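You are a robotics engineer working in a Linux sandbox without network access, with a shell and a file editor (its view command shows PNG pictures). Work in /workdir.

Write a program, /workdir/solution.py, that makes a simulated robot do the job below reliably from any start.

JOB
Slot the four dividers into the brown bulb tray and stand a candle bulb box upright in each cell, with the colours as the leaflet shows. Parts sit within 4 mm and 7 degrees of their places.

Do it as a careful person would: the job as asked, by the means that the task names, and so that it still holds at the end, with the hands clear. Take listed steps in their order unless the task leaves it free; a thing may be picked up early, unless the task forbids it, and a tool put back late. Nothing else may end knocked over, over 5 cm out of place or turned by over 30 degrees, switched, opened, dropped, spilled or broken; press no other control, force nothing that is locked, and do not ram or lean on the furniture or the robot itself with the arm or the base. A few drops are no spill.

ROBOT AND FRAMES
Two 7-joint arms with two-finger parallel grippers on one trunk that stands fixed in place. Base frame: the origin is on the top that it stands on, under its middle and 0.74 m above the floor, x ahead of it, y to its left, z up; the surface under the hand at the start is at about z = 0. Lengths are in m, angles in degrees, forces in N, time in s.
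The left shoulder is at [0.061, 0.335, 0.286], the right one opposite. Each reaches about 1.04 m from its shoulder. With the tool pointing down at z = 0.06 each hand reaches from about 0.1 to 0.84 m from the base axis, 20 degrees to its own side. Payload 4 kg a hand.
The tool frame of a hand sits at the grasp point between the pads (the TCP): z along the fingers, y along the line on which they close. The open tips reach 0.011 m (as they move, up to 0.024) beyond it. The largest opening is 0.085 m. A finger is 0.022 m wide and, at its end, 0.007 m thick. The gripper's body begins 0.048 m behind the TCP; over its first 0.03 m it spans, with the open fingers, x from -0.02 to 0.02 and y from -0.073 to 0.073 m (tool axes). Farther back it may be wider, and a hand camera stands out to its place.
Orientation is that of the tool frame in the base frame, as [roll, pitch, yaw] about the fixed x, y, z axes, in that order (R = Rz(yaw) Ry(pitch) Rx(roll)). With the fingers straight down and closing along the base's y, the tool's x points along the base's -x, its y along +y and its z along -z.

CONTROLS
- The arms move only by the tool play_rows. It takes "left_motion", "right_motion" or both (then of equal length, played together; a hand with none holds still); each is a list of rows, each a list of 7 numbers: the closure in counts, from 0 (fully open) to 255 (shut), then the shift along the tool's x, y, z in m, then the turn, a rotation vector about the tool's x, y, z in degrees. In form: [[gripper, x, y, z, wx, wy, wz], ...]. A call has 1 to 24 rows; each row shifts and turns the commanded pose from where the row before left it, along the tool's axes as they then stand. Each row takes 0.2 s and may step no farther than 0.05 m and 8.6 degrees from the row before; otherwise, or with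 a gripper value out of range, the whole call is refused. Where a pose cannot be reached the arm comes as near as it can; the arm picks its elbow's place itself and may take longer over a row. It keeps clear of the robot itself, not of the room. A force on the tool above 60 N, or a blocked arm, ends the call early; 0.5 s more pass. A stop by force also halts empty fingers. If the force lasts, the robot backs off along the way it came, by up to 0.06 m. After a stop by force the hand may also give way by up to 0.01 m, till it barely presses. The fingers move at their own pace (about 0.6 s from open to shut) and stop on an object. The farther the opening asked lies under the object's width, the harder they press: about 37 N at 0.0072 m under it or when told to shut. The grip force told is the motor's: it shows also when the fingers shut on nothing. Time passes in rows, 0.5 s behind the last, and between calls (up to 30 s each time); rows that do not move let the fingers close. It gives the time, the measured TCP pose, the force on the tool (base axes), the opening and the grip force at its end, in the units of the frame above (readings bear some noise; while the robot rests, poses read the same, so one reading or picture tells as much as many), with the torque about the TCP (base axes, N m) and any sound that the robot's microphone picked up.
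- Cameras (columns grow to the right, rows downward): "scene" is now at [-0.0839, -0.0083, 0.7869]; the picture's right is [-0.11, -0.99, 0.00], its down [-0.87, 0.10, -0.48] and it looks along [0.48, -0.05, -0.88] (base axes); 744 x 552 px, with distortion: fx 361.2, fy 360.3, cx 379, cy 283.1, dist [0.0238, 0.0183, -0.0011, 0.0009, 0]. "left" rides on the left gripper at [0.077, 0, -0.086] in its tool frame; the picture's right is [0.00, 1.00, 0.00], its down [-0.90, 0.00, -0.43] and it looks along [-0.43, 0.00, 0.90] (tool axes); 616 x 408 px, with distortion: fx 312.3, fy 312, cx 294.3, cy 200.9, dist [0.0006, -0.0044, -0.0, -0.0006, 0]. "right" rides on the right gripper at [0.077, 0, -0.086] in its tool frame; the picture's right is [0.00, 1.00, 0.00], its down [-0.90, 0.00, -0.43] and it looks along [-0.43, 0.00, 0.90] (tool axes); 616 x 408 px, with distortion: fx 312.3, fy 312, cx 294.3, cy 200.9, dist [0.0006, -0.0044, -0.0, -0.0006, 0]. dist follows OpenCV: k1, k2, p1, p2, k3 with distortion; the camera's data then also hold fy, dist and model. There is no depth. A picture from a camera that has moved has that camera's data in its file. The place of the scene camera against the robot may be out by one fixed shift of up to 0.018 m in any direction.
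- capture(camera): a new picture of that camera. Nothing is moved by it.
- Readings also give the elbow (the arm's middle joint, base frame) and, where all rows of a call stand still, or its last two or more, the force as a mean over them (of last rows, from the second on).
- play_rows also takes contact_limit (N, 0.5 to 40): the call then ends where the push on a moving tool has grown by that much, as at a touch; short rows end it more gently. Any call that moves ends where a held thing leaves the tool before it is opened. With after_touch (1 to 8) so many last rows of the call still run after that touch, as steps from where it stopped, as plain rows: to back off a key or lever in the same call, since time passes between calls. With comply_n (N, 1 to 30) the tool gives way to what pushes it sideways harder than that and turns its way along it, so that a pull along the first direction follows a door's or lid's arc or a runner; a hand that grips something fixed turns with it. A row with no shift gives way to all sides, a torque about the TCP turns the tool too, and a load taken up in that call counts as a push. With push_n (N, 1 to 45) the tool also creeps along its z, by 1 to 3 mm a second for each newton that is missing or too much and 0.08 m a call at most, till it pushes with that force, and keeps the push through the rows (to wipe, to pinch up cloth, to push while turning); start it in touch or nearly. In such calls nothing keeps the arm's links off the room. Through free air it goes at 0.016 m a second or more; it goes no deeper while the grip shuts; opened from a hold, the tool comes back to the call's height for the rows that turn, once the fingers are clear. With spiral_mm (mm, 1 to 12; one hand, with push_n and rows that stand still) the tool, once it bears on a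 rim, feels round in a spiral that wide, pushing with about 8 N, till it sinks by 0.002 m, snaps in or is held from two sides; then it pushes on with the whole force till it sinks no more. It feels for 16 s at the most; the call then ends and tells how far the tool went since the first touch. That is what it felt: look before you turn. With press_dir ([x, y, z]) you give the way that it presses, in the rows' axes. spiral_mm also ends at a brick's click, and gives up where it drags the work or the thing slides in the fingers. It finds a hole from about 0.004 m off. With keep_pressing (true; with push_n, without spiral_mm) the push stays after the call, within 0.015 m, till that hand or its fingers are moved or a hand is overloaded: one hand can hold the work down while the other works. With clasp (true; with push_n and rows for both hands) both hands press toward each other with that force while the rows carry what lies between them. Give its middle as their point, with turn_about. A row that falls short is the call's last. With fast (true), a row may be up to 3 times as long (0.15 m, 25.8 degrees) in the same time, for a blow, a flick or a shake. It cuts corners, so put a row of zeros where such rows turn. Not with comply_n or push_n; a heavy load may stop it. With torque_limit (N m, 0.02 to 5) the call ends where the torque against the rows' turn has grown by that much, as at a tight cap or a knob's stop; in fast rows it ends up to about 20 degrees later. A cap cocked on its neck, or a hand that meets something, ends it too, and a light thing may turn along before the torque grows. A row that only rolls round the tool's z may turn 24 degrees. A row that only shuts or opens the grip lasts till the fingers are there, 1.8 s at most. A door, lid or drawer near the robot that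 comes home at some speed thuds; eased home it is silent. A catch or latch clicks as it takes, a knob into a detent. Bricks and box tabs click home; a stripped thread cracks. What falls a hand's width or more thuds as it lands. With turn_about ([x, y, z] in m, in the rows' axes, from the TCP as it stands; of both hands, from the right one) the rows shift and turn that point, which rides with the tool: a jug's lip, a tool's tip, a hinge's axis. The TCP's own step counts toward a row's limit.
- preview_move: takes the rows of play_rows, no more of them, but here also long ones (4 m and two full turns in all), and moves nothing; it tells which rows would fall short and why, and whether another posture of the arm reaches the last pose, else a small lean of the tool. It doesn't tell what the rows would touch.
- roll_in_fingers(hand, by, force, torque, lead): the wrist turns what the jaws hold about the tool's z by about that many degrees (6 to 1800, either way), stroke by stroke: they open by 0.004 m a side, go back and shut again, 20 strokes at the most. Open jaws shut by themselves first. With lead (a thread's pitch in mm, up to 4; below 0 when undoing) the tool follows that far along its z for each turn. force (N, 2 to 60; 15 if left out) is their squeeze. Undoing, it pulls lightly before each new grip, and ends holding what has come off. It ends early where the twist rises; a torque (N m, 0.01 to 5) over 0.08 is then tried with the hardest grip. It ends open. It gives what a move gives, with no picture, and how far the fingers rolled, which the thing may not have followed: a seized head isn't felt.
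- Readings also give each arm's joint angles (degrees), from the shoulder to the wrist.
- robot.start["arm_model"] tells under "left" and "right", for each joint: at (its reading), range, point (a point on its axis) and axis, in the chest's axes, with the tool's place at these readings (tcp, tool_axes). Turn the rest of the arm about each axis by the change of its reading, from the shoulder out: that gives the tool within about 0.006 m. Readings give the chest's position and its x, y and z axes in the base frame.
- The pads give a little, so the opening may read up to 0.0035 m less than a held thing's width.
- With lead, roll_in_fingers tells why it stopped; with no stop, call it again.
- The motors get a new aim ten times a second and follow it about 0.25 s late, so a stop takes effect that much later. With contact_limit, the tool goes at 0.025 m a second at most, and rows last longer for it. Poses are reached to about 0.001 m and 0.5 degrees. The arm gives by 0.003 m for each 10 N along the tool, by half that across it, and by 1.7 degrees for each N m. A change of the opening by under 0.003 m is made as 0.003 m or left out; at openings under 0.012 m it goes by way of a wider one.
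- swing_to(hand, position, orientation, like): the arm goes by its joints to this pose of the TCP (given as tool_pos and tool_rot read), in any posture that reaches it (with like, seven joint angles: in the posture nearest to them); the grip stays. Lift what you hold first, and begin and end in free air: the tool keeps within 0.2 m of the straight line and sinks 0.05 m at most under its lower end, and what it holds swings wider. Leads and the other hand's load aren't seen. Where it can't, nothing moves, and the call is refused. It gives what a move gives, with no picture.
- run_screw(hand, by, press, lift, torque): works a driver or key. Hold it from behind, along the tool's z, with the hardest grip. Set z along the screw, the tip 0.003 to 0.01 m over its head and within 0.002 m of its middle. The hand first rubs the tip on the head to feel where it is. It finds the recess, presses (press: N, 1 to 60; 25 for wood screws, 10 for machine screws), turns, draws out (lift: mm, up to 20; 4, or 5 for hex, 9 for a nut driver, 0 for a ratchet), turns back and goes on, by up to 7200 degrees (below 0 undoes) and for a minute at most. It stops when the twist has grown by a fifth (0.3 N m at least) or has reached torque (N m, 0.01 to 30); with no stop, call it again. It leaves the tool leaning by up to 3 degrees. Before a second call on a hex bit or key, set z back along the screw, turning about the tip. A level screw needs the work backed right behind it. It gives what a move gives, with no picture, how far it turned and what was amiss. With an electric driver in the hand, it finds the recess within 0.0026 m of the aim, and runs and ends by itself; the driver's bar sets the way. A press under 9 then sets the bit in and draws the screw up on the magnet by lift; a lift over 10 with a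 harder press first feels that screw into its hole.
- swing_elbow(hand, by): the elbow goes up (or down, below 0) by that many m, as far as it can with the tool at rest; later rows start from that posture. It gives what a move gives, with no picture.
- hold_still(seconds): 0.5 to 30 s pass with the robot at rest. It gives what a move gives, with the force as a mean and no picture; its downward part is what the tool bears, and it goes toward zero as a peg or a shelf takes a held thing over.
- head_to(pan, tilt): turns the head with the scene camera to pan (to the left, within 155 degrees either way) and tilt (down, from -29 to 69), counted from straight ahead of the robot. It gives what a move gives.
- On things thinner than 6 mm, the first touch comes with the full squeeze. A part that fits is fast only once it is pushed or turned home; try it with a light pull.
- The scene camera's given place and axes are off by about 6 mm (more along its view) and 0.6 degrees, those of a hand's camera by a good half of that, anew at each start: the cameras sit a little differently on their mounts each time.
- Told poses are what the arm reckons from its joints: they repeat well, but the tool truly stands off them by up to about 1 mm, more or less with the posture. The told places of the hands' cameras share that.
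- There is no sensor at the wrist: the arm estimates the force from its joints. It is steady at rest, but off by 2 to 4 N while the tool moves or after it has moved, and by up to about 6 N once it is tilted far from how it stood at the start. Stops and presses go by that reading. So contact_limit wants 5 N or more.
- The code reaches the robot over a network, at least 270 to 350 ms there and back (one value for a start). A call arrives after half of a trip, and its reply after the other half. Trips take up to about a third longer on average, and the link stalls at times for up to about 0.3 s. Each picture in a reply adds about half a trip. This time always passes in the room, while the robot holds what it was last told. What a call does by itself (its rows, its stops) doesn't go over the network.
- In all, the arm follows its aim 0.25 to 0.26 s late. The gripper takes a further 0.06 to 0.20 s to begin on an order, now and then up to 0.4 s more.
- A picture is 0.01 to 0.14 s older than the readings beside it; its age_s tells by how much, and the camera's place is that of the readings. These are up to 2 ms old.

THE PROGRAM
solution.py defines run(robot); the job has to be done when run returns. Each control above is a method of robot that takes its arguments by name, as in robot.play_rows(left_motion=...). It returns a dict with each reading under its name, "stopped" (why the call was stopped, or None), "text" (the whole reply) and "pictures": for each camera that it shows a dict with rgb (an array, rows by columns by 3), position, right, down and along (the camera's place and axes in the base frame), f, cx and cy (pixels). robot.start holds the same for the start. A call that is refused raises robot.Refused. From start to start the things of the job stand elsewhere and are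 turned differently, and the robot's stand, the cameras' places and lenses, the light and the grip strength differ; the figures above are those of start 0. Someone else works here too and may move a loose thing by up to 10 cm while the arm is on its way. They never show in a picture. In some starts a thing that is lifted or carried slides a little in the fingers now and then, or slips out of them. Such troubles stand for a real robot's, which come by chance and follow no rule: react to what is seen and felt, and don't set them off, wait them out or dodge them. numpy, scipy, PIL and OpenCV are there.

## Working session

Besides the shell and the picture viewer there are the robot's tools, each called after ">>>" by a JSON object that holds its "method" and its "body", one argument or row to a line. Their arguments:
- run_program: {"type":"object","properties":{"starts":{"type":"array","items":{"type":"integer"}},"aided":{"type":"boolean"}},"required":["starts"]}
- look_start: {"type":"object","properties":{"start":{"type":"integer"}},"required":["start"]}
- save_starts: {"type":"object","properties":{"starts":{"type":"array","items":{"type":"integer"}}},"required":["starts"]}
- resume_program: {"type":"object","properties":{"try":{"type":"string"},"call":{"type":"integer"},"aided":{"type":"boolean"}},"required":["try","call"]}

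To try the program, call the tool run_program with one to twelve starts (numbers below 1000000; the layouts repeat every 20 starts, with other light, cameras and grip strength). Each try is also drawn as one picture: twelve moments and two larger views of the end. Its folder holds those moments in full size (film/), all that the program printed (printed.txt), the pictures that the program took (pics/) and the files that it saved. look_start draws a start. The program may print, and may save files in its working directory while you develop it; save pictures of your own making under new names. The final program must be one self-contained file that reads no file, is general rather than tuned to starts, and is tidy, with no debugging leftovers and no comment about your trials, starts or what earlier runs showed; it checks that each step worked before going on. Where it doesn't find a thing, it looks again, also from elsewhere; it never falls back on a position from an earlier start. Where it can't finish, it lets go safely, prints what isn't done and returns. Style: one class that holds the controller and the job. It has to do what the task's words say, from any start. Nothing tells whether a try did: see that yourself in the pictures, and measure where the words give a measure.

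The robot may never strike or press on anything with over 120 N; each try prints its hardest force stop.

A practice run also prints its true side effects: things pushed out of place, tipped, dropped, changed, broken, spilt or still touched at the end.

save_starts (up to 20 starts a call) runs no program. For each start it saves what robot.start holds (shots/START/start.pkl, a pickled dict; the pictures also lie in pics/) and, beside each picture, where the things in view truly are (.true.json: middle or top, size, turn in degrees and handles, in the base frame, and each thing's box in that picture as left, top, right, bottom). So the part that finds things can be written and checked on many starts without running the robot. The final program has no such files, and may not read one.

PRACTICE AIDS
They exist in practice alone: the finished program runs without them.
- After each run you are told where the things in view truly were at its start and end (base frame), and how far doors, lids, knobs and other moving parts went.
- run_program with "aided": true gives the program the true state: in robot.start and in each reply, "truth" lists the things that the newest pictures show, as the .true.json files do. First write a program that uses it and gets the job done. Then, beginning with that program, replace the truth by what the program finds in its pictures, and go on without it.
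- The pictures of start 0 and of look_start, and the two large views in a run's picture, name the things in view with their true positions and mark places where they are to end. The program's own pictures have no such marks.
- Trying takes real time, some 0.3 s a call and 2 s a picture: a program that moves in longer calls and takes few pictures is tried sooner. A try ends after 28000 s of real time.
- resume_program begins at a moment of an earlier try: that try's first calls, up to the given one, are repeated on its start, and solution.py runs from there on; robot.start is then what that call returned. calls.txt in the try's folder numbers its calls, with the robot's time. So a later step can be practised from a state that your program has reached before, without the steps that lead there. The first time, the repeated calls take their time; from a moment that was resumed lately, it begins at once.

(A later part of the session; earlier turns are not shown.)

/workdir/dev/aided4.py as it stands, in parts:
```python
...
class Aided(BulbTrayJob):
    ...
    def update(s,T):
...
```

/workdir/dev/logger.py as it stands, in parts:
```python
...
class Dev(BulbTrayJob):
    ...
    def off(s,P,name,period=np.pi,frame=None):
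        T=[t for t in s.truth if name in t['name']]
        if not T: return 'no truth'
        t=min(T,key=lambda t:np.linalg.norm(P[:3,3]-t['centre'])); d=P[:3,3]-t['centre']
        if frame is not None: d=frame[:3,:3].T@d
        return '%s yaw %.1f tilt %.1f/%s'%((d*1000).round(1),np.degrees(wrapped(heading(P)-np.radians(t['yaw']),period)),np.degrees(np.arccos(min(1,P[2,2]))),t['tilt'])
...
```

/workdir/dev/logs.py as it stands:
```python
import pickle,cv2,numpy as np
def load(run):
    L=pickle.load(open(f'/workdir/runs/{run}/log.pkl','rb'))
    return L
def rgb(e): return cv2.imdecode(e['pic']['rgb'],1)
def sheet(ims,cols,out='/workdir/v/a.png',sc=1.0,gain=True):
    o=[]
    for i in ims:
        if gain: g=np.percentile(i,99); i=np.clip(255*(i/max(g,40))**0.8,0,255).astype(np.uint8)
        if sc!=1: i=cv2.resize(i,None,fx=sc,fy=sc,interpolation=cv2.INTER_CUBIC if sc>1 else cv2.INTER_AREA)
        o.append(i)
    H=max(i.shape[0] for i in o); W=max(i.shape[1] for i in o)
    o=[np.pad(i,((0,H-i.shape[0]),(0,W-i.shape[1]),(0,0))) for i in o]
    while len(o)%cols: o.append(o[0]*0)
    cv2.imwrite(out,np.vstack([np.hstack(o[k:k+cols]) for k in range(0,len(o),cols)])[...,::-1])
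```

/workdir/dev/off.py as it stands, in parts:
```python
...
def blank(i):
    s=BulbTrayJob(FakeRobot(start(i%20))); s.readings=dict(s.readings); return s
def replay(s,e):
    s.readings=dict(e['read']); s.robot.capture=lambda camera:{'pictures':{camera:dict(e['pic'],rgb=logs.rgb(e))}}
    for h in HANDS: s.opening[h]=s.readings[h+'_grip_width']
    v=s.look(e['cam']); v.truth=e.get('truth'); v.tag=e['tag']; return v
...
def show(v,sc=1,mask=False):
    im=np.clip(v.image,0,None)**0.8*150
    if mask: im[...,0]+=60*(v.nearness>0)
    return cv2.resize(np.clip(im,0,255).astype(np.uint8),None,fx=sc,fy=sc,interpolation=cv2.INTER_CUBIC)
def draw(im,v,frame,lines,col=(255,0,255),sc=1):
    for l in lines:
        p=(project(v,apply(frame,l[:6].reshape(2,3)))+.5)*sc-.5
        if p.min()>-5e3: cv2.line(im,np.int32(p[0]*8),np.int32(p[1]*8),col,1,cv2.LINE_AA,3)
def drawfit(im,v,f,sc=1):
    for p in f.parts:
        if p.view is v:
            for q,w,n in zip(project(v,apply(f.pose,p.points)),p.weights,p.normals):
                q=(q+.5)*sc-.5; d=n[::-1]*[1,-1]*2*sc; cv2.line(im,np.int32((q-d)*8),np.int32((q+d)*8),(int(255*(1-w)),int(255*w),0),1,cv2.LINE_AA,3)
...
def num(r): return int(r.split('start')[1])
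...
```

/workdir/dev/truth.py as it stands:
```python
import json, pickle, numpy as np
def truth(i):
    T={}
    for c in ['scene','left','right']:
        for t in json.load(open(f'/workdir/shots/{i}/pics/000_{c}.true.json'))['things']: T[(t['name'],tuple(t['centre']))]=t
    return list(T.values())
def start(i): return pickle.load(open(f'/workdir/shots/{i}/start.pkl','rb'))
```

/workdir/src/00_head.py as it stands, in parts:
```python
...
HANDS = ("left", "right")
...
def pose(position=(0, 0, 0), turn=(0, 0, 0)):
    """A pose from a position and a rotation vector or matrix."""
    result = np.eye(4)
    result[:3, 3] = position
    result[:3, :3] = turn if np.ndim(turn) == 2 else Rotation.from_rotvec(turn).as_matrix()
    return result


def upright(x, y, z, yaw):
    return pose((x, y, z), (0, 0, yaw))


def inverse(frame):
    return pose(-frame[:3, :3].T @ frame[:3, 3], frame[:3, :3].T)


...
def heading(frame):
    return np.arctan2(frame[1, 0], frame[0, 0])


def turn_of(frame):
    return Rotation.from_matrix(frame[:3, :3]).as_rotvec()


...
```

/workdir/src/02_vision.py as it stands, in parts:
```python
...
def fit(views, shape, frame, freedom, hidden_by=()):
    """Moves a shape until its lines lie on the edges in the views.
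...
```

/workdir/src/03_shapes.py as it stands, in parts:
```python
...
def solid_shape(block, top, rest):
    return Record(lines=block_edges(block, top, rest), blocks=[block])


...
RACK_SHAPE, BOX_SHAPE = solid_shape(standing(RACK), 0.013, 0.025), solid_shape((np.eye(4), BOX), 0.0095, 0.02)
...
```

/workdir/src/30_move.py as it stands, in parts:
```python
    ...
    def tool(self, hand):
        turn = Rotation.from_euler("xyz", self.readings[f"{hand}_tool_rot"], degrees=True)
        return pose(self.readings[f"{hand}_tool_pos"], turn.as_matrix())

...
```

>>> {"method": "run_program", "body": {
  "starts": [0,1],
  "aided": true
}}

```text
start 0: the program ran to its end; ended at 658 s after 304 calls; force stops 0; side effects: none; picture: runs/010_start0/film.png
truly, at the start (base frame, m): long divider middle [0.363, 0.2, 0.039], turned -110.0 degrees; short divider middle [0.251, 0.241, 0.039], turned -110.0 degrees; short divider middle [0.288, 0.227, 0.039], turned -110.0 degrees; short divider middle [0.326, 0.214, 0.039], turned -110.0 degrees; green candle bulb box middle [0.438, -0.342, 0.05], turned 166.0 degrees; blue candle bulb box middle [0.267, -0.37, 0.05], turned 9.0 degrees; blue candle bulb box middle [0.351, -0.308, 0.05], turned 167.0 degrees; orange candle bulb box middle [0.173, -0.401, 0.05], turned -64.0 degrees; orange candle bulb box middle [0.389, -0.446, 0.05], turned 60.0 degrees; blue candle bulb box middle [0.382, -0.208, 0.05], turned 157.0 degrees; blue candle bulb box middle [0.268, -0.248, 0.05], turned 179.0 degrees; green candle bulb box middle [0.192, -0.044, 0.05], turned 156.0 degrees; bulb tray leaflet middle [0.552, 0.051, 0.133], turned -91.0 degrees; brown bulb tray middle [0.34, -0.005, 0.04], turned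 -90.0 degrees; divider rack middle [0.307, 0.221, 0.013], turned -110.0 degrees
truly, at the end (base frame, m): long divider middle [0.34, -0.005, 0.042], turned -90.0 degrees; short divider middle [0.34, -0.048, 0.042], turned -180.0 degrees; short divider middle [0.339, 0.039, 0.042], turned 180.0 degrees; short divider middle [0.34, -0.004, 0.042], turned -180.0 degrees; green candle bulb box middle [0.32, -0.071, 0.063], turned -180.0 degrees; blue candle bulb box middle [0.319, -0.027, 0.063], turned 1.0 degrees; blue candle bulb box middle [0.361, 0.018, 0.063], turned -90.0 degrees; orange candle bulb box middle [0.318, 0.062, 0.063], turned 1.0 degrees; orange candle bulb box middle [0.361, -0.07, 0.063], turned 91.0 degrees; blue candle bulb box middle [0.361, -0.027, 0.063], turned -180.0 degrees; blue candle bulb box middle [0.319, 0.017, 0.063], turned -90.0 degrees; green candle bulb box middle [0.361, 0.061, 0.063], turned -180.0 degrees; blue tape roll middle [0.262, 0.485, 0.024], turned -90.0 degrees; black thumb nut middle [0.357, 0.481, 0.008], turned -90.0 degrees; divider rack middle [0.307, 0.221, 0.013], turned -110.0 degrees; grip shell middle [0.465, 0.474, 0.009], turned 0.0 degrees
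  stop stopped in row 12 (right hand): the force on the tool changed by as much as was asked; the [0.38 0.05 0.17] [-0.5, -1.1, 0.8]
 418.3    BLOCKED (1, -1)
 418.3    hold was [ 2.2  0.3 -1.4] yaw -0.1 tilt 0.3/0 now [ 2.3  0.3 -1.5] yaw 0.0 tilt 0.4/0 # 52
 418.3    tray [-1.2 -0.3 -0. ] yaw -0.1 tilt 0.0/0 
 425.6    stop stopped in row 15 (right hand): the force on the tool changed by as much as was asked; the [0.38 0.08 0.16] [-0.5, -0.8, 1.5]
 429.4    BLOCKED (1, 1)
 429.4    hold was [ 0.6  0.7 -2.4] yaw -0.1 tilt 0.2/2 now [ 1.6  0.6 -2.1] yaw -0.1 tilt 1.7/2 # 53
 429.4    tray [-0.5 -1.7 -0. ] yaw -0.1 tilt 0.0/0 
 445.3    check (0, 3) -0.7 [ 0.5 -0.7 -0. ] yaw -0.1 tilt 0.0/0 # 54
 462.5  pick right green [ 0.44 -0.34] lean 0 gap 0.074 [-0.6  0.9  0. ] yaw 0.1 tilt 0.0/0 F 13.9 # 56
 467.0    hold was [-0.2  0.4 -0.2] yaw -0.1 tilt 0.2/0 now [ 1.8  0.4 -1.8] yaw -0.1 tilt 0.9/0 # 57
 467.0    tray [-1.1 -1.6 -0. ] yaw -0.1 tilt 0.0/0 
 482.8    check (1, 0) -0.1 [-3.2 -0.6 -0. ] yaw -0.1 tilt 0.0/0 # 58
 501.0  pick right blue [ 0.27 -0.25] lean 0 gap 0.072 [-0.3  0.   0. ] yaw 0.2 tilt 0.0/0 F 13.4 # 60
 506.1    hold was [-0.8  0.1  0.2] yaw -0.1 tilt 0.2/0 now [ 1.3  0.1 -1.4] yaw -0.1 tilt 0.7/0 # 61
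 506.1    tray [-0.8 -0.5 -0. ] yaw 0.0 tilt 0.0/0 
 521.9    check (1, 2) 0.4 [-1.8  0.5 -0. ] yaw 0.0 tilt 0.0/0 # 62
 541.2  pick right blue [ 0.27 -0.37] lean 12 gap 0.060 [-0.5  0.9  0.1] yaw 0.3 tilt 0.0/0 F 13.9 # 64
 544.7    hold was [ 0.2 -0.7 -0. ] yaw 0.3 tilt 0.2/0 now [ 2.4 -0.6 -1.7] yaw 0.4 tilt 0.4/0 # 65
 566.4  pick right blue [ 0.36 -0.2 ] lean 0 gap 0.050 [-0.6  0.8  0. ] yaw -0.4 tilt 0.0/0 F 13.8 # 67
 570.3    hold was [0.  0.  1.6] yaw 0.1 tilt 0.0/0 now [ 2.  -0.  -2.6] yaw -0.0 tilt 0.8/0 # 68
 570.3    tray [-1.3 -0.4 -0. ] yaw 0.0 tilt 0.0/0 
 585.1    check (1, 1) -0.2 [-3.3 -0.4 -0. ] yaw 0.0 tilt 0.0/0 # 69
 602.8  pick right orange [ 0.17 -0.4 ] lean 32 gap 0.018 [-0.4  0.1  0.3] yaw -0.2 tilt 0.0/0 F 13.6 # 71
 606.1    hold was [ 0.1 -0.  -0.1] yaw -0.3 tilt 0.1/0 now [ 3.1  0.2 -0.4] yaw -0.1 tilt 0.6/0 # 72
 633.5  pick right orange [ 0.36 -0.2 ] lean 0 gap 0.063 [-0.7  0.3  0. ] yaw -0.3 tilt 0.0/0 F 10.6 # 74
 637.5    hold was [0.4 0.5 3.4] yaw 0.3 tilt 0.2/0 now [ 1.7  0.6 -2.1] yaw 0.1 tilt 0.1/0 # 75
 637.5    tray [-0.9 -1.7 -0. ] yaw 0.1 tilt 0.0/0 
 652.3    check (1, 3) -0.1 [-0.  -1.8 -0. ] yaw -0.9 tilt 0.0/0 # 76
Done: the dividers and the boxes are in the tray.
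cpu 30 pictures 77 clock 657.4

start 1: the program ran to its end; ended at 671 s after 301 calls; force stops 0; side effects: none; picture: runs/010_start1/film.png
truly, at the start (base frame, m): long divider middle [0.411, 0.227, 0.039], turned -100.0 degrees; short divider middle [0.293, 0.249, 0.039], turned -100.0 degrees; short divider middle [0.333, 0.242, 0.039], turned -100.0 degrees; short divider middle [0.372, 0.235, 0.039], turned -100.0 degrees; green candle bulb box middle [0.205, -0.125, 0.05], turned -84.0 degrees; blue candle bulb box middle [0.397, 0.057, 0.05], turned 75.0 degrees; blue candle bulb box middle [0.229, -0.331, 0.05], turned -25.0 degrees; orange candle bulb box middle [0.138, -0.268, 0.05], turned 45.0 degrees; orange candle bulb box middle [0.042, -0.092, 0.05], turned -54.0 degrees; blue candle bulb box middle [0.371, -0.121, 0.05], turned -103.0 degrees; blue candle bulb box middle [0.519, -0.24, 0.05], turned -177.0 degrees; green candle bulb box middle [0.34, -0.267, 0.05], turned -6.0 degrees; bulb tray leaflet middle [0.559, 0.054, 0.133], turned -92.0 degrees; divider rack middle [0.352, 0.238, 0.013], turned -100.0 degrees; brown bulb tray middle [0.29, 0.045, 0.04], turned -90.0 degrees
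truly, at the end (base frame, m): long divider middle [0.29, 0.045, 0.042], turned -90.0 degrees; short divider middle [0.29, 0.001, 0.042], turned -180.0 degrees; short divider middle [0.29, 0.089, 0.042], turned -179.0 degrees; short divider middle [0.29, 0.044, 0.042], turned -180.0 degrees; green candle bulb box middle [0.269, -0.02, 0.063], turned 1.0 degrees; blue candle bulb box middle [0.311, 0.068, 0.063], turned 1.0 degrees; blue candle bulb box middle [0.269, 0.023, 0.063], turned 0.0 degrees; orange candle bulb box middle [0.269, 0.11, 0.063], turned 91.0 degrees; orange candle bulb box middle [0.311, -0.021, 0.063], turned -90.0 degrees; blue candle bulb box middle [0.311, 0.024, 0.063], turned -90.0 degrees; blue candle bulb box middle [0.269, 0.067, 0.063], turned -90.0 degrees; green candle bulb box middle [0.311, 0.111, 0.063], turned 1.0 degrees; divider rack middle [0.352, 0.238, 0.013], turned -101.0 degrees; black thumb nut middle [0.307, 0.531, 0.008], turned -90.0 degrees; blue tape roll middle [0.212, 0.535, 0.024], turned -90.0 degrees; grip shell middle [0.415, 0.524, 0.009], turned 0.0 degrees
ight blue [0.4  0.06] lean 0 gap 0.040 [ 0.1  0.1 -0. ] yaw 0.4 tilt 0.0/0 F 9.4 # 46
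 385.4    hold was [ 0.7  0.1 -0.2] yaw 0.1 tilt 0.2/0 now [ 1.3  0.2 -1.5] yaw 0.4 tilt 0.1/0 # 47
 385.4    tray [-0.9  1.2  0. ] yaw 0.8 tilt 0.0/0 
 401.8    check (0, 2) -0.7 [-0.2  1.5  0. ] yaw -0.2 tilt 0.0/0 # 48
 419.3  pick right green [ 0.34 -0.27] lean 0 gap 0.059 [ 0.   0.6 -0. ] yaw 1.2 tilt 0.0/0 F 9.9 # 50
 424.2    hold was [-0.5 -0.2  3.3] yaw -0.2 tilt 0.2/0 now [ 0.9 -0.1 -1.7] yaw 0.0 tilt 0.2/0 # 51
 424.2    tray [ 0.5 -0.   0. ] yaw 0.9 tilt 0.0/0 
 440.5    check (0, 3) 0.5 [0.5 0.3 0. ] yaw -0.1 tilt 0.0/0 # 52
 457.7  pick right green [ 0.2  -0.12] lean 0 gap 0.060 [-0.2  0.2  0. ] yaw 1.1 tilt 0.0/0 F 10.2 # 54
 463.0    hold was [0.2 0.2 3.6] yaw 0.6 tilt 0.1/0 now [ 1.   0.4 -1.9] yaw 0.7 tilt 0.2/0 # 55
 463.0    tray [-1.7  1.1  0. ] yaw 0.8 tilt 0.0/0 
 479.7    check (1, 0) -0.9 [-1.8 -0.2  0. ] yaw 0.8 tilt 0.0/0 # 56
 498.9  pick right blue [ 0.52 -0.24] lean 0 gap 0.022 [ 0.3  0.6 -0. ] yaw 1.0 tilt 0.0/0 F 9.7 # 58
 503.9    hold was [ 0.2  0.  -0.6] yaw -0.3 tilt 0.1/0 now [ 1.4  0.4 -1.9] yaw 0.1 tilt 0.1/0 # 59
 503.9    tray [-0.   1.1  0. ] yaw 0.8 tilt 0.0/0 
 520.5    check (1, 2) -0.2 [-1.3 -0.2  0. ] yaw 0.8 tilt 0.0/0 # 60
 539.5  pick right blue [ 0.23 -0.33] lean 12 gap 0.053 [-0.6  0.5  0.1] yaw 0.9 tilt 0.0/0 F 10.1 # 62
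 542.5    hold was [ 0.1 -0.7  1.9] yaw -0.0 tilt 0.0/0 now [ 1.1 -0.6 -1.2] yaw 0.1 tilt 0.3/0 # 63
 566.2  pick right blue [ 0.34 -0.16] lean 0 gap 0.060 [ 0.5  0.4 -0. ] yaw 0.2 tilt 0.0/0 F 9.8 # 65
 570.4    hold was [-0.4 -0.2  3.8] yaw -0.3 tilt 0.0/0 now [ 0.9  0.  -1.7] yaw 0.2 tilt 0.1/0 # 66
 570.4    tray [-0.3  1.2  0. ] yaw 0.8 tilt 0.0/0 
 586.4    check (1, 1) -0.8 [-1.  -0.1  0. ] yaw 0.8 tilt 0.0/0 # 67
 604.8  pick right orange [ 0.14 -0.27] lean 32 gap 0.012 [ 0.2 -0.3 -0.2] yaw 0.3 tilt 0.0/0 F 9.8 # 69
 608.5    hold was [-0.1  0.8 -0.4] yaw 0.2 tilt 0.1/0 now [ 2.1  0.8 -1.3] yaw 0.4 tilt 0.6/0 # 70
 634.0  pick right orange [ 0.34 -0.16] lean 0 gap 0.072 [ 0.6  0.3 -0. ] yaw 0.2 tilt 0.0/0 F 9.6 # 72
 638.2    hold was [-0.2 -0.  -0.9] yaw -0.2 tilt 0.3/0 now [ 1.2  0.2 -2.6] yaw 0.1 tilt 0.2/0 # 73
 638.2    tray [1.  1.3 0. ] yaw 0.8 tilt 0.0/0 
 653.7    check (1, 3) 7.3 [-0.9  1.   0. ] yaw -0.2 tilt 0.0/0 # 74
 653.7    PRESS
 664.7    check (1, 3) -0.9 [-0.9  1.   0. ] yaw -0.2 tilt 0.0/0 # 75
Done: the dividers and the boxes are in the tray.
cpu 29 pictures 76 clock 670.6
```

```bash
cd /workdir && head -48 runs/010_start0/printed.txt | cut -c1-330; echo; head -40 runs/010_start1/printed.txt | cut -c1-330
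```

```text
  38.4 cal right 6 tray [-0.1 -1.  -0. ] yaw -0.0 tilt 0.0/0 mount [-1.6  0.3 -0.4]
  38.4 pattern obbggbbo boxes 7
  56.1 searched 5 missing {} boxes 8
  95.0 cal left 6 tray [ 0.2  0.3 -0. ] yaw -0.4 tilt 0.0/0 mount [ 2.3  1.2 -7. ]
 114.5 rack [0.1 0.  0. ] yaw -0.4 tilt 0.0/0 [('long', '[ 0.4 -0.1  0. ] yaw -0.4 tilt 1.0/0'), ('short', '[-0.3 -0.2  0. ] yaw -0.3 tilt 0.1/0'), ('short', '[ 0.8  0.2 -0. ] yaw -0.7 tilt 0.8/0'), ('short', '[0.4 0.  0. ] yaw -0.4 tilt 0.0/0')]
 132.5  pick left long [0.36 0.2 ] lean 0 gap 0.013 [-0.4 -0.5  0. ] yaw -0.5 tilt 0.0/0 F 32.2 # 22
 136.0    tray [ 0.3  0.2 -0. ] yaw -0.3 tilt 0.0/0  card [-0.1 -0.1 -0.4] yaw 0.5 tilt 0.0/0
 159.7    check long divider 0.7 [ 0.3  0.2 -0. ] yaw 0.7 tilt 0.0/0
 177.5  pick left short [0.33 0.21] lean 0 gap 0.014 [ 0.3 -0.2  0. ] yaw -0.2 tilt 0.0/0 F 31.9 # 27
 180.7    tray [ 0.6 -0.1 -0. ] yaw -0.4 tilt 0.0/0  card [-0.3 -0.3  0.3] yaw -0.3 tilt 0.1/0
 204.2  pick left short [0.29 0.23] lean 0 gap 0.013 [ 0.2 -0.6  0. ] yaw -0.3 tilt 0.0/0 F 31.2 # 30
 207.6    tray [-0.8 -0.3 -0. ] yaw -0.4 tilt 0.0/0  card [-0.2  0.3  0.2] yaw -0.1 tilt 0.0/0
 243.7  pick left short [0.25 0.24] lean 15 gap 0.018 [0.7 0.8 0.2] yaw -0.4 tilt 0.0/0 F 31.9 # 33
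 247.4    tray [-0.8  0.5 -0. ] yaw -0.3 tilt 0.0/0  card [ 0.1  0.6 -0.2] yaw 0.6 tilt 0.0/0
 268.5    check middle divider 0.1 [ 0.2  0.5 -0. ] yaw -89.3 tilt 0.0/0
 268.5    check left divider 0.2 [ 0.4  0.5 -0. ] yaw 0.7 tilt 0.0/0
 268.5    check right divider 0.5 [ 0.9 -0.5 -0. ] yaw 0.7 tilt 0.0/0
 289.5  pick right orange [ 0.39 -0.45] lean 0 gap 0.041 [ 0.6 -0.4  0. ] yaw 0.8 tilt 0.0/0 F 13.2 # 38
 295.9    hold was [ 0.1  0.  -0.6] yaw -0.4 tilt 0.2/0 now [ 1.5  0.3 -2.4] yaw -0.5 tilt 0.6/0 # 39
 295.9    tray [-0.2  0.5 -0. ] yaw -0.1 tilt 0.0/0 
 311.6    check (0, 0) -0.4 [-0.3  0.5 -0. ] yaw -0.1 tilt 0.0/0 # 40
 328.2  pick right blue [ 0.38 -0.21] lean 0 gap 0.054 [ 0.4 -0.2  0. ] yaw 0.1 tilt 0.0/0 F 13.8 # 42
 331.8    hold was [-0.4 -0.4 -0.4] yaw -0.2 tilt 0.2/0 now [ 1.3 -0.3 -2.3] yaw -0.1 tilt 0.5/0 # 43
 331.8    tray [-0.8  0.5 -0. ] yaw -0.0 tilt 0.0/0 
 347.2    check (0, 1) 0.4 [ 0.2  1.5 -0. ] yaw -0.0 tilt 0.0/0 # 44
 367.7  pick right blue [ 0.35 -0.31] lean 0 gap 0.047 [-0.3  0.4  0. ] yaw 0.3 tilt 0.0/0 F 13.7 # 46
 373.2    hold was [0.3 0.5 0.2] yaw -0.2 tilt 0.1/0 now [ 1.7  0.5 -1.3] yaw 0.1 tilt 0.6/0 # 47
 373.2    tray [-0.9 -0.  -0. ] yaw -0.0 tilt 0.0/0 
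 388.9    check (0, 2) 0.3 [ 0.1 -1.  -0. ] yaw -0.0 tilt 0.0/0 # 48
 405.1  pick right green [ 0.19 -0.04] lean 0 gap 0.060 [-0.7  0.7  0. ] yaw -0.7 tilt 0.0/0 F 13.9 # 50
 408.0    hold was [ 0.3 -0.2 -0.1] yaw -0.1 tilt 0.2/0 now [ 1.6 -0.  -1.7] yaw 0.1 tilt 0.8/0 # 51
 408.0    tray [-0.9 -0.1 -0. ] yaw -0.1 tilt 0.0/0 
 414.7    stop stopped in row 12 (right hand): the force on the tool changed by as much as was asked; the [0.38 0.05 0.17] [-0.5, -1.1, 0.8]
 418.3    BLOCKED (1, -1)
 418.3    hold was [ 2.2  0.3 -1.4] yaw -0.1 tilt 0.3/0 now [ 2.3  0.3 -1.5] yaw 0.0 tilt 0.4/0 # 52
 418.3    tray [-1.2 -0.3 -0. ] yaw -0.1 tilt 0.0/0 
 425.6    stop stopped in row 15 (right hand): the force on the tool changed by as much as was asked; the [0.38 0.08 0.16] [-0.5, -0.8, 1.5]
 429.4    BLOCKED (1, 1)
 429.4    hold was [ 0.6  0.7 -2.4] yaw -0.1 tilt 0.2/2 now [ 1.6  0.6 -2.1] yaw -0.1 tilt 1.7/2 # 53
 429.4    tray [-0.5 -1.7 -0. ] yaw -0.1 tilt 0.0/0 
 445.3    check (0, 3) -0.7 [ 0.5 -0.7 -0. ] yaw -0.1 tilt 0.0/0 # 54
 462.5  pick right green [ 0.44 -0.34] lean 0 gap 0.074 [-0.6  0.9  0. ] yaw 0.1 tilt 0.0/0 F 13.9 # 56
 467.0    hold was [-0.2  0.4 -0.2] yaw -0.1 tilt 0.2/0 now [ 1.8  0.4 -1.8] yaw -0.1 tilt 0.9/0 # 57
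 467.0    tray [-1.1 -1.6 -0. ] yaw -0.1 tilt 0.0/0 
 482.8    check (1, 0) -0.1 [-3.2 -0.6 -0. ] yaw -0.1 tilt 0.0/0 # 58
 501.0  pick right blue [ 0.27 -0.25] lean 0 gap 0.072 [-0.3  0.   0. ] yaw 0.2 tilt 0.0/0 F 13.4 # 60
 506.1    hold was [-0.8  0.1  0.2] yaw -0.1 tilt 0.2/0 now [ 1.3  0.1 -1.4] yaw -0.1 tilt 0.7/0 # 61
 506.1    tray [-0.8 -0.5 -0. ] yaw 0.0 tilt 0.0/0 

  39.5 cal right 6 tray [0.1 0.3 0. ] yaw 0.8 tilt 0.0/0 mount [-3.8 -1.5  1. ]
  39.5 pattern obbggbbo boxes 8
  86.7 cal left 6 tray [0. 1. 0.] yaw -0.3 tilt 0.0/0 mount [-0.3 -2.   0.7]
 102.3 rack [-0.2  0.7  0. ] yaw -0.7 tilt 0.0/0 [('long', '[0.9 0.2 0. ] yaw -0.9 tilt 0.3/0'), ('short', '[-0.5  0.4 -0. ] yaw -0.8 tilt 0.2/0'), ('short', '[ 0.  1. -0.] yaw -0.7 tilt 0.6/0'), ('short', '[ 0.6  0.2 -0. ] yaw -1.0 tilt 0.5/0')]
 119.1  pick left long [0.41 0.23] lean 0 gap 0.013 [-0.9  0.3  0. ] yaw -1.0 tilt 0.0/0 F 16.3 # 17
 122.6    tray [0.1 0.7 0. ] yaw -0.3 tilt 0.0/0  card [-0.1  0.2  0.6] yaw -0.2 tilt 0.1/0
 147.1    check long divider -0.4 [1.1 0.7 0. ] yaw -0.3 tilt 0.0/0
 166.2  pick left short [0.37 0.23] lean 0 gap 0.014 [ 0.3 -0.7 -0. ] yaw 0.2 tilt 0.0/0 F 16.2 # 22
 169.5    tray [-0.1  0.8  0. ] yaw -0.4 tilt 0.0/0  card [-0.3  0.6 -0.1] yaw 0.6 tilt 0.0/0
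 194.8  pick left short [0.33 0.24] lean 0 gap 0.013 [-0.2 -0.2 -0. ] yaw 0.0 tilt 0.0/0 F 15.7 # 25
 198.5    tray [-0.6  0.7  0. ] yaw -0.4 tilt 0.0/0  card [-0.1  0.4 -0.6] yaw 0.5 tilt 0.0/0
 224.4  pick left short [0.29 0.25] lean 0 gap 0.019 [ 0.4  0.1 -0. ] yaw 0.1 tilt 0.0/0 F 16.3 # 28
 227.6    tray [-0.1 -0.   0. ] yaw -0.3 tilt 0.0/0  card [-0.2  0.6 -0.4] yaw -0.2 tilt 0.2/0
 247.7    check middle divider 0.0 [-0.1  1.   0. ] yaw 89.7 tilt 0.0/0
 247.7    check left divider -0.0 [0.1 1.  0. ] yaw 0.7 tilt 0.0/0
 247.7    check right divider -0.2 [0.7 1.  0. ] yaw -0.3 tilt 0.0/0
 277.2  pick right orange [ 0.04 -0.09] lean 0 gap 0.005 [0. 1. 0.] yaw 1.0 tilt 0.0/0 F 9.7 # 33
 280.0    hold was [-0.4  0.2 -0.4] yaw -0.3 tilt 0.2/0 now [ 0.5  0.4 -1.7] yaw -0.0 tilt 0.4/0 # 34
 280.0    tray [-0.8 -1.2  0. ] yaw 0.6 tilt 0.0/0 
 296.7    check (0, 0) -0.5 [0.8 1.  0. ] yaw 0.6 tilt 0.0/0 # 35
 314.0  pick right blue [ 0.37 -0.12] lean 0 gap 0.055 [ 0.8 -0.1  0. ] yaw 0.6 tilt 0.0/0 F 11.1 # 37
 317.6    hold was [-0.5 -0.  11.6] yaw -0.4 tilt 0.1/0 now [ 1.5 -0.  -2.5] yaw -0.1 tilt 0.4/0 # 38
 317.6    tray [-1.3  1.2  0. ] yaw 0.8 tilt 0.0/0 
 334.5    check (0, 1) -1.1 [-0.   1.5  0. ] yaw -0.2 tilt 0.0/0 # 39
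 360.9 searched 5 missing {} boxes 6
 380.1  pick right blue [0.4  0.06] lean 0 gap 0.040 [ 0.1  0.1 -0. ] yaw 0.4 tilt 0.0/0 F 9.4 # 46
 385.4    hold was [ 0.7  0.1 -0.2] yaw 0.1 tilt 0.2/0 now [ 1.3  0.2 -1.5] yaw 0.4 tilt 0.1/0 # 47
 385.4    tray [-0.9  1.2  0. ] yaw 0.8 tilt 0.0/0 
 401.8    check (0, 2) -0.7 [-0.2  1.5  0. ] yaw -0.2 tilt 0.0/0 # 48
 419.3  pick right green [ 0.34 -0.27] lean 0 gap 0.059 [ 0.   0.6 -0. ] yaw 1.2 tilt 0.0/0 F 9.9 # 50
 424.2    hold was [-0.5 -0.2  3.3] yaw -0.2 tilt 0.2/0 now [ 0.9 -0.1 -1.7] yaw 0.0 tilt 0.2/0 # 51
 424.2    tray [ 0.5 -0.   0. ] yaw 0.9 tilt 0.0/0 
 440.5    check (0, 3) 0.5 [0.5 0.3 0. ] yaw -0.1 tilt 0.0/0 # 52
 457.7  pick right green [ 0.2  -0.12] lean 0 gap 0.060 [-0.2  0.2  0. ] yaw 1.1 tilt 0.0/0 F 10.2 # 54
 463.0    hold was [0.2 0.2 3.6] yaw 0.6 tilt 0.1/0 now [ 1.   0.4 -1.9] yaw 0.7 tilt 0.2/0 # 55
 463.0    tray [-1.7  1.1  0. ] yaw 0.8 tilt 0.0/0 
 479.7    check (1, 0) -0.9 [-1.8 -0.2  0. ] yaw 0.8 tilt 0.0/0 # 56
 498.9  pick right blue [ 0.52 -0.24] lean 0 gap 0.022 [ 0.3  0.6 -0. ] yaw 1.0 tilt 0.0/0 F 9.7 # 58
 503.9    hold was [ 0.2  0.  -0.6] yaw -0.3 tilt 0.1/0 now [ 1.4  0.4 -1.9] yaw 0.1 tilt 0.1/0 # 59
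 503.9    tray [-0.   1.1  0. ] yaw 0.8 tilt 0.0/0 
```

View /workdir/runs/010_start0/film.png

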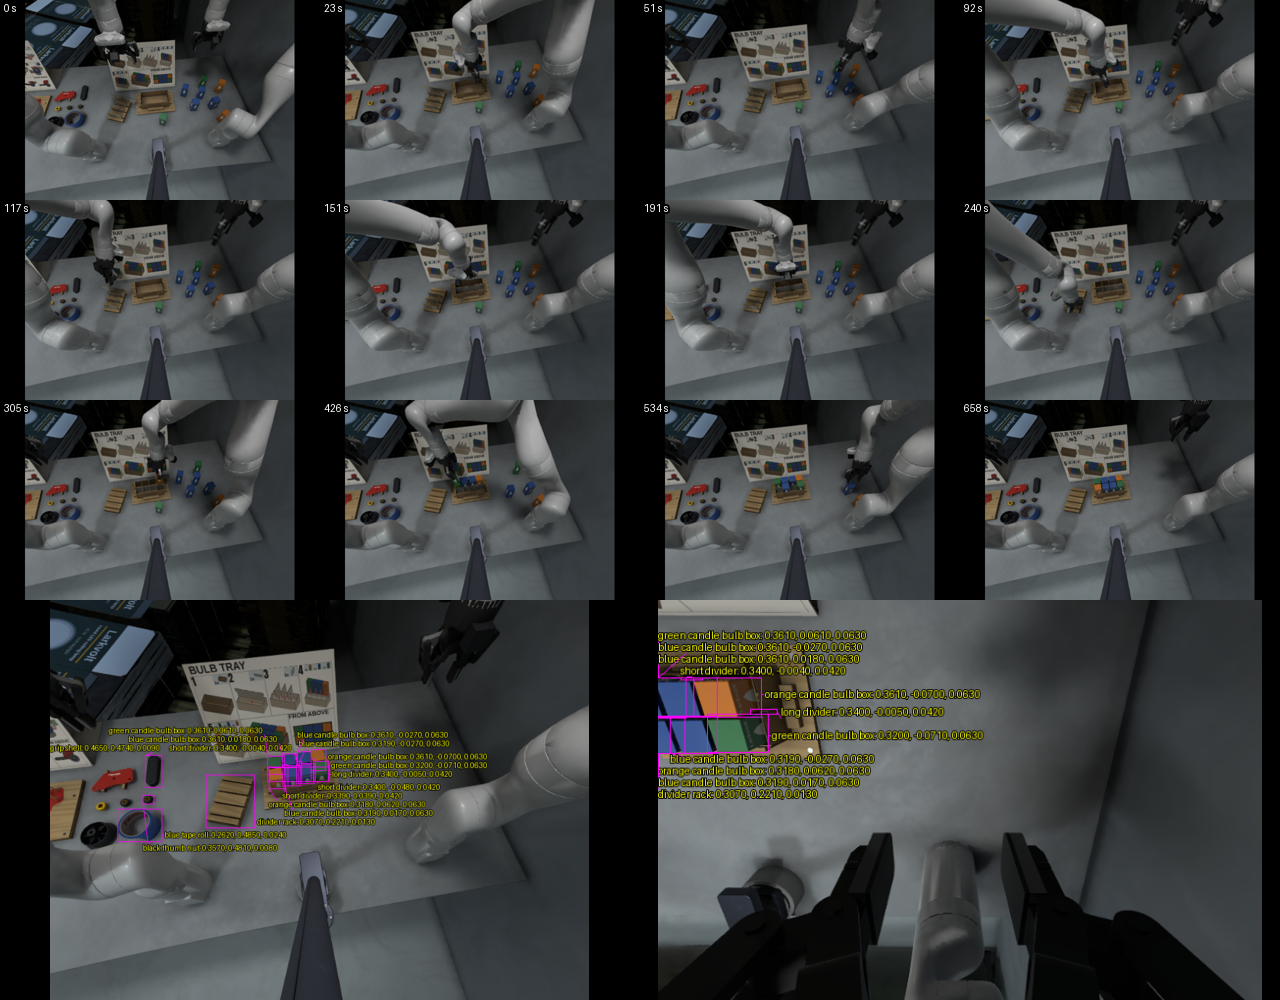

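```bash
cd /workdir && cat >> dev/off.py <<'E'
import pickle
def restore(r,k,L=None):
    L=L or logs.load(r); e=L[k]; s=blank(num(r)); vars(s).update(pickle.loads(e['state']))
    for c in s.casts: s.casts[c]=list(s.casts[c])
    v=replay(s,e); s.aim={h:s.tool(h) for h in HANDS}; return s,v
E
cat > dev/r1.py <<'E'
exec(open('dev/off.py').read())
ims=[]
for r,ks in (('010_start0',(39,43,51)),('010_start1',(34,47,59))):
    L=logs.load(r)
    for k in ks:
        s,v=restore(r,k,L); b=s.load['right']; P=v.carrier@b.in_hand
        f=fit([v],BOX_SHAPE,P,(0.002,0.0007,0.004,0.008,0.03,0.008)); im=show(v,3); 
        draw(im,v,P,BOX_SHAPE.lines,sc=3); drawfit(im,v,f,3); ims.append(im[420:1180,600:1200]); print(s.opening['right'])
logs.sheet(ims,3,gain=False)
E
python3 dev/r1.py
```

```text
0.0372
0.0372
0.0372
0.0372
0.0376
0.0372
```

View /workdir/v/a.png

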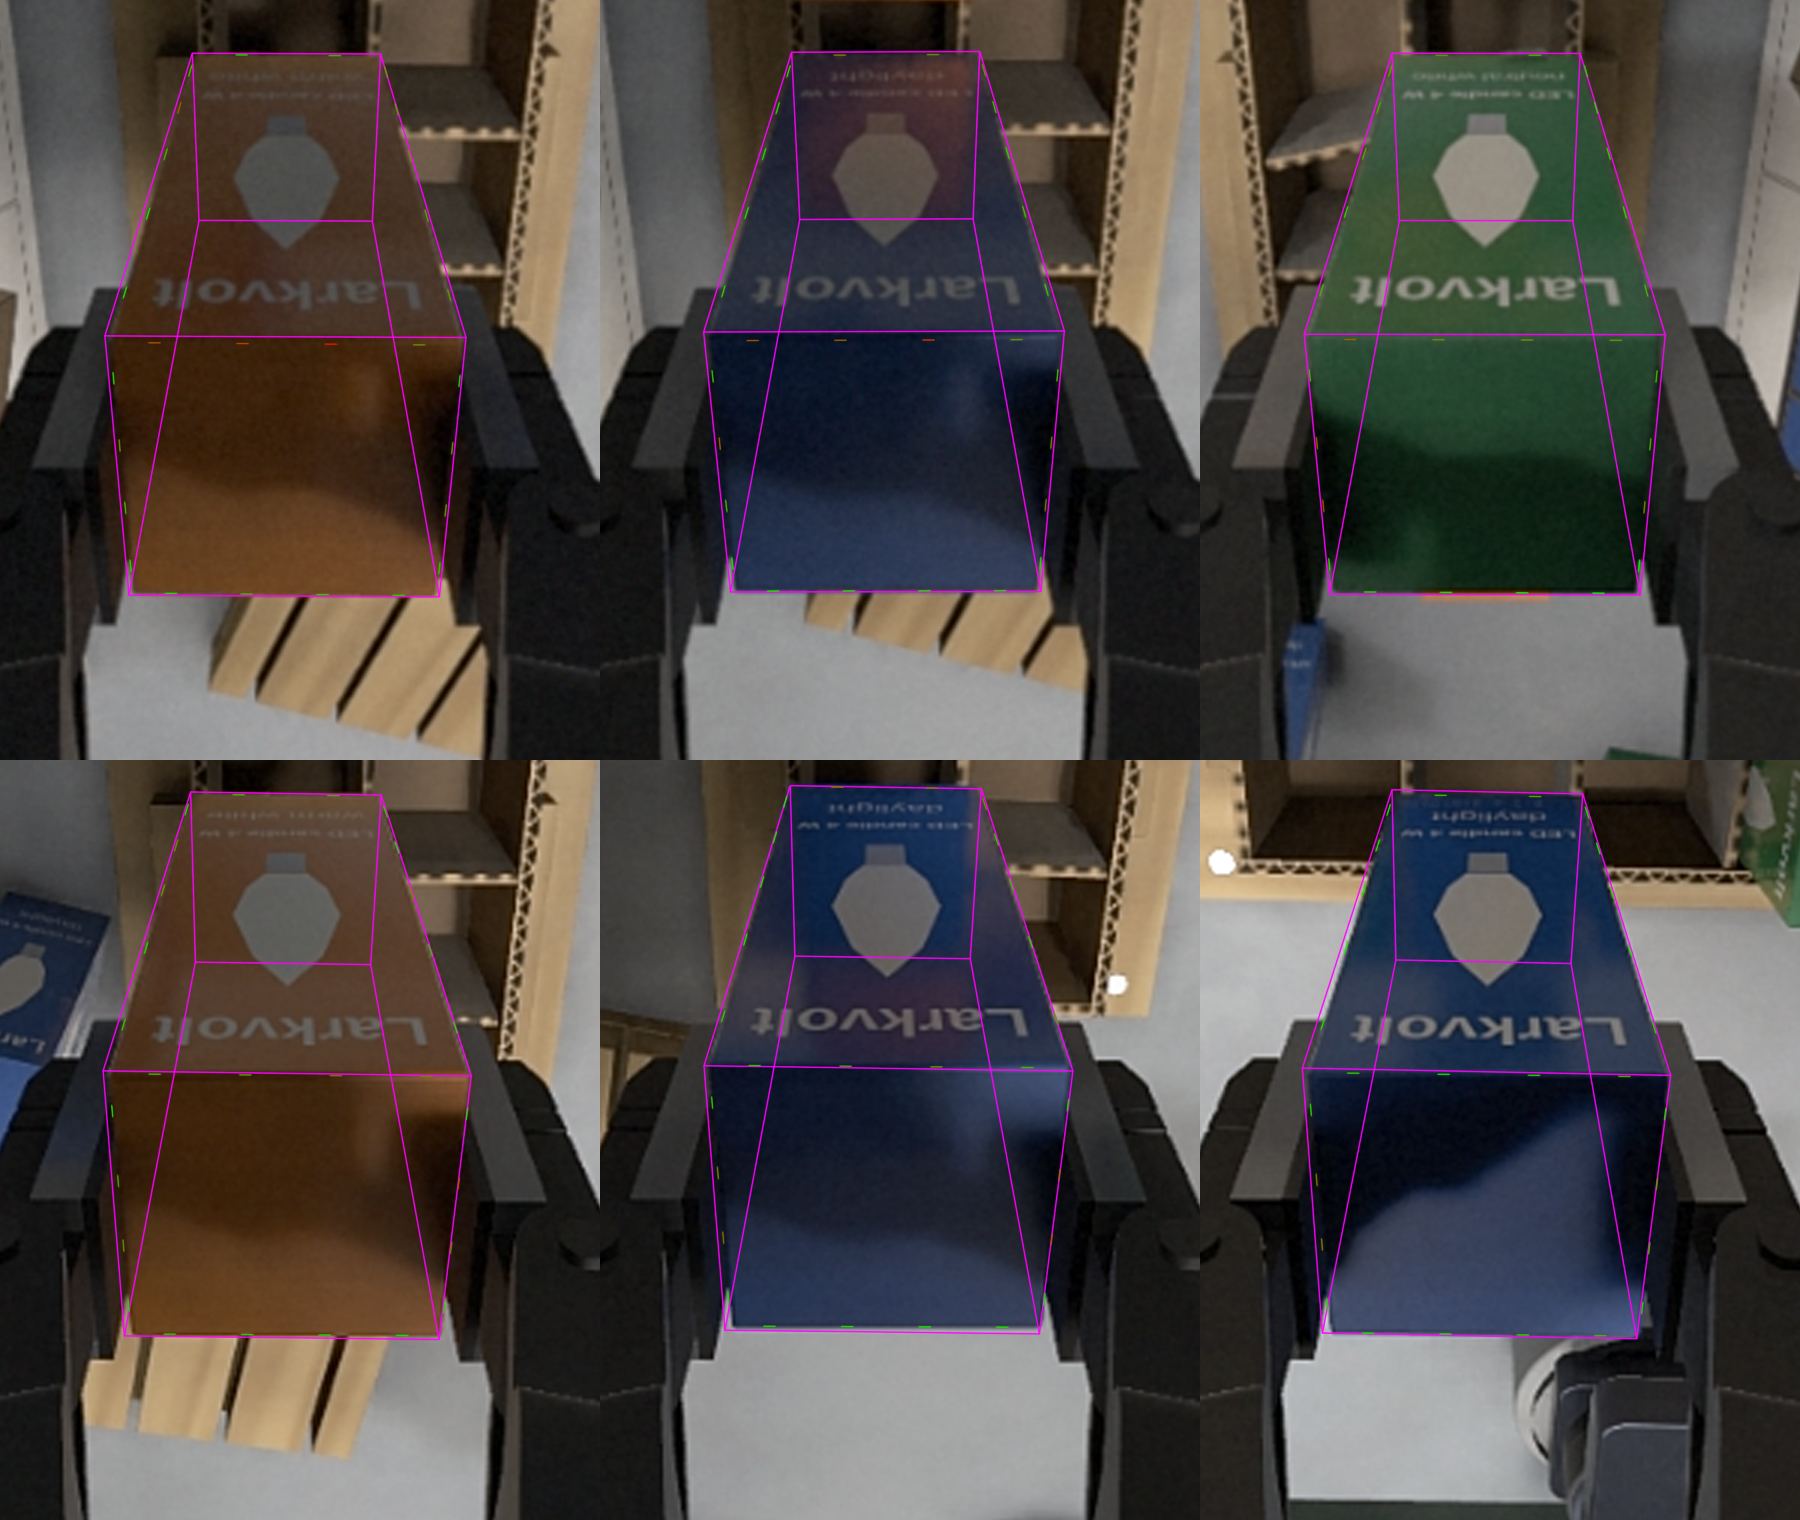

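```bash
cd /workdir && cat > dev/r2.py <<'E'
exec(open('dev/off.py').read())
D=[]
for r in sys.argv[1:]:
    L=logs.load(r)
    for k,e in enumerate(L):
        if e['tag'].split()[0] in('stand_box','set_box_aside'):
            s,v=restore(r,k,L); b=s.load[e['cam']]
            if b is None: continue
            P=v.carrier@b.in_hand; t=min([t for t in e['truth'] if 'bulb box' in t['name']],key=lambda t:np.linalg.norm(P[:3,3]-t['centre']))
            v.colours=None; D.append((r,k,v,P,t,e['read'][e['cam']+'_grasp_force'],e['read'][e['cam']+'_grip_width']))
for w in (0.038,0.0372,0.0368,0.0364,0.036):
    S=solid_shape((np.eye(4),np.array([0.038,w,0.1])),0.0095,0.02); X=[]
    for r,k,v,P,t,F,o in D:
        f=fit([v],S,P,(0.002,0.0007,0.005,0.008,0.03,0.008)); d=P[:3,:3].T@(f.pose[:3,3]-t['centre'])*1000
        X.append(np.r_[d,np.degrees(turn_of(inverse(upright(0,0,0,heading(P)))@f.pose)),f.support,F,o*1000,t['tilt']])
    X=np.array(X); print(w,X.mean(0),X.std(0))
    if w==0.0368: print(X)
E
python3 dev/r2.py 010_start0 010_start1
```

```text
0.038 [ 1.56  0.18 -1.79 -0.03 -0.11  0.16  0.74 11.92 37.33  0.09] [0.57 0.37 0.51 0.19 0.56 0.17 0.04 1.88 0.19 0.42]
0.0372 [ 0.4   0.17 -0.71 -0.05 -0.13  0.17  0.79 11.92 37.33  0.09] [0.43 0.36 0.44 0.2  0.45 0.2  0.05 1.88 0.19 0.42]
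0.0368 [-0.06  0.17 -0.18 -0.05 -0.23  0.18  0.78 11.92 37.33  0.09] [0.4  0.37 0.4  0.19 0.53 0.2  0.05 1.88 0.19 0.42]
[[-0.05  0.23 -0.5  -0.11 -0.21 -0.05  0.73 13.3  37.2   0.  ]
 [-0.24 -0.32 -0.5   0.12 -0.07 -0.07  0.76 14.   37.2   0.  ]
 [-0.01  0.57  0.73  0.15 -0.55  0.29  0.79 13.1  37.2   0.  ]
 [ 0.21  0.01 -0.04  0.47  0.4   0.16  0.68 13.6  37.2   0.  ]
 [ 0.82  0.37  0.18 -0.24 -0.04  0.1   0.69 13.7  37.2   0.  ]
 [-0.15  0.68 -0.15 -0.23 -2.41 -0.04  0.7  13.8  37.2   2.  ]
 [-0.22  0.33 -0.17 -0.17 -0.08 -0.05  0.81 13.7  37.2   0.  ]
 [-0.82  0.09  0.31  0.03  0.11 -0.01  0.84 14.3  37.2   0.  ]
 [ 0.66 -0.62 -0.14 -0.06  0.05  0.08  0.83 14.3  37.2   0.  ]
 [-0.   -0.01 -0.76 -0.03 -0.06 -0.07  0.84 13.9  37.2   0.  ]
 [ 0.21  0.25  0.53  0.27 -0.42  0.17  0.81 13.7  37.2   0.  ]
 [ 0.4   0.61 -0.25 -0.09 -0.47 -0.17  0.79 10.6  37.2   0.  ]
 [-0.74  0.4  -0.23 -0.2   0.23  0.35  0.75  9.7  37.2   0.  ]
 [ 0.29 -0.11 -0.87 -0.41  0.04  0.38  0.79 10.9  37.2   0.  ]
 [ 0.08  0.13 -0.18 -0.11  0.04  0.36  0.77 10.2  37.6   0.  ]
 [-0.25 -0.02 -0.35  0.05 -0.17  0.45  0.78 10.   37.6   0.  ]
 [-0.28  0.43 -0.37 -0.13 -0.01  0.3   0.81  9.8  37.6   0.  ]
 [ 0.14  0.35 -0.43  0.03 -0.05  0.51  0.79 10.2  37.2   0.  ]
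 [-0.43 -0.65  0.31 -0.25 -0.49  0.31  0.81  9.5  37.6   0.  ]
 [-0.35 -0.02  0.07 -0.15 -0.13  0.43  0.83 10.5  37.6   0.  ]
 [-0.52  0.78 -0.33 -0.16 -0.49  0.12  0.85  9.5  37.6   0.  ]
 [-0.05  0.16 -0.8   0.18 -0.18  0.35  0.79 10.   37.6   0.  ]]
0.0364 [-0.59  0.16  0.36 -0.05 -0.23  0.18  0.75 11.92 37.33  0.09] [0.43 0.37 0.39 0.2  0.58 0.2  0.04 1.88 0.19 0.42]
0.036 [-1.6   0.14  1.09 -0.07  0.19  0.15  0.7  11.92 37.33  0.09] [0.7  0.38 0.59 0.21 0.8  0.17 0.04 1.88 0.19 0.42]
```

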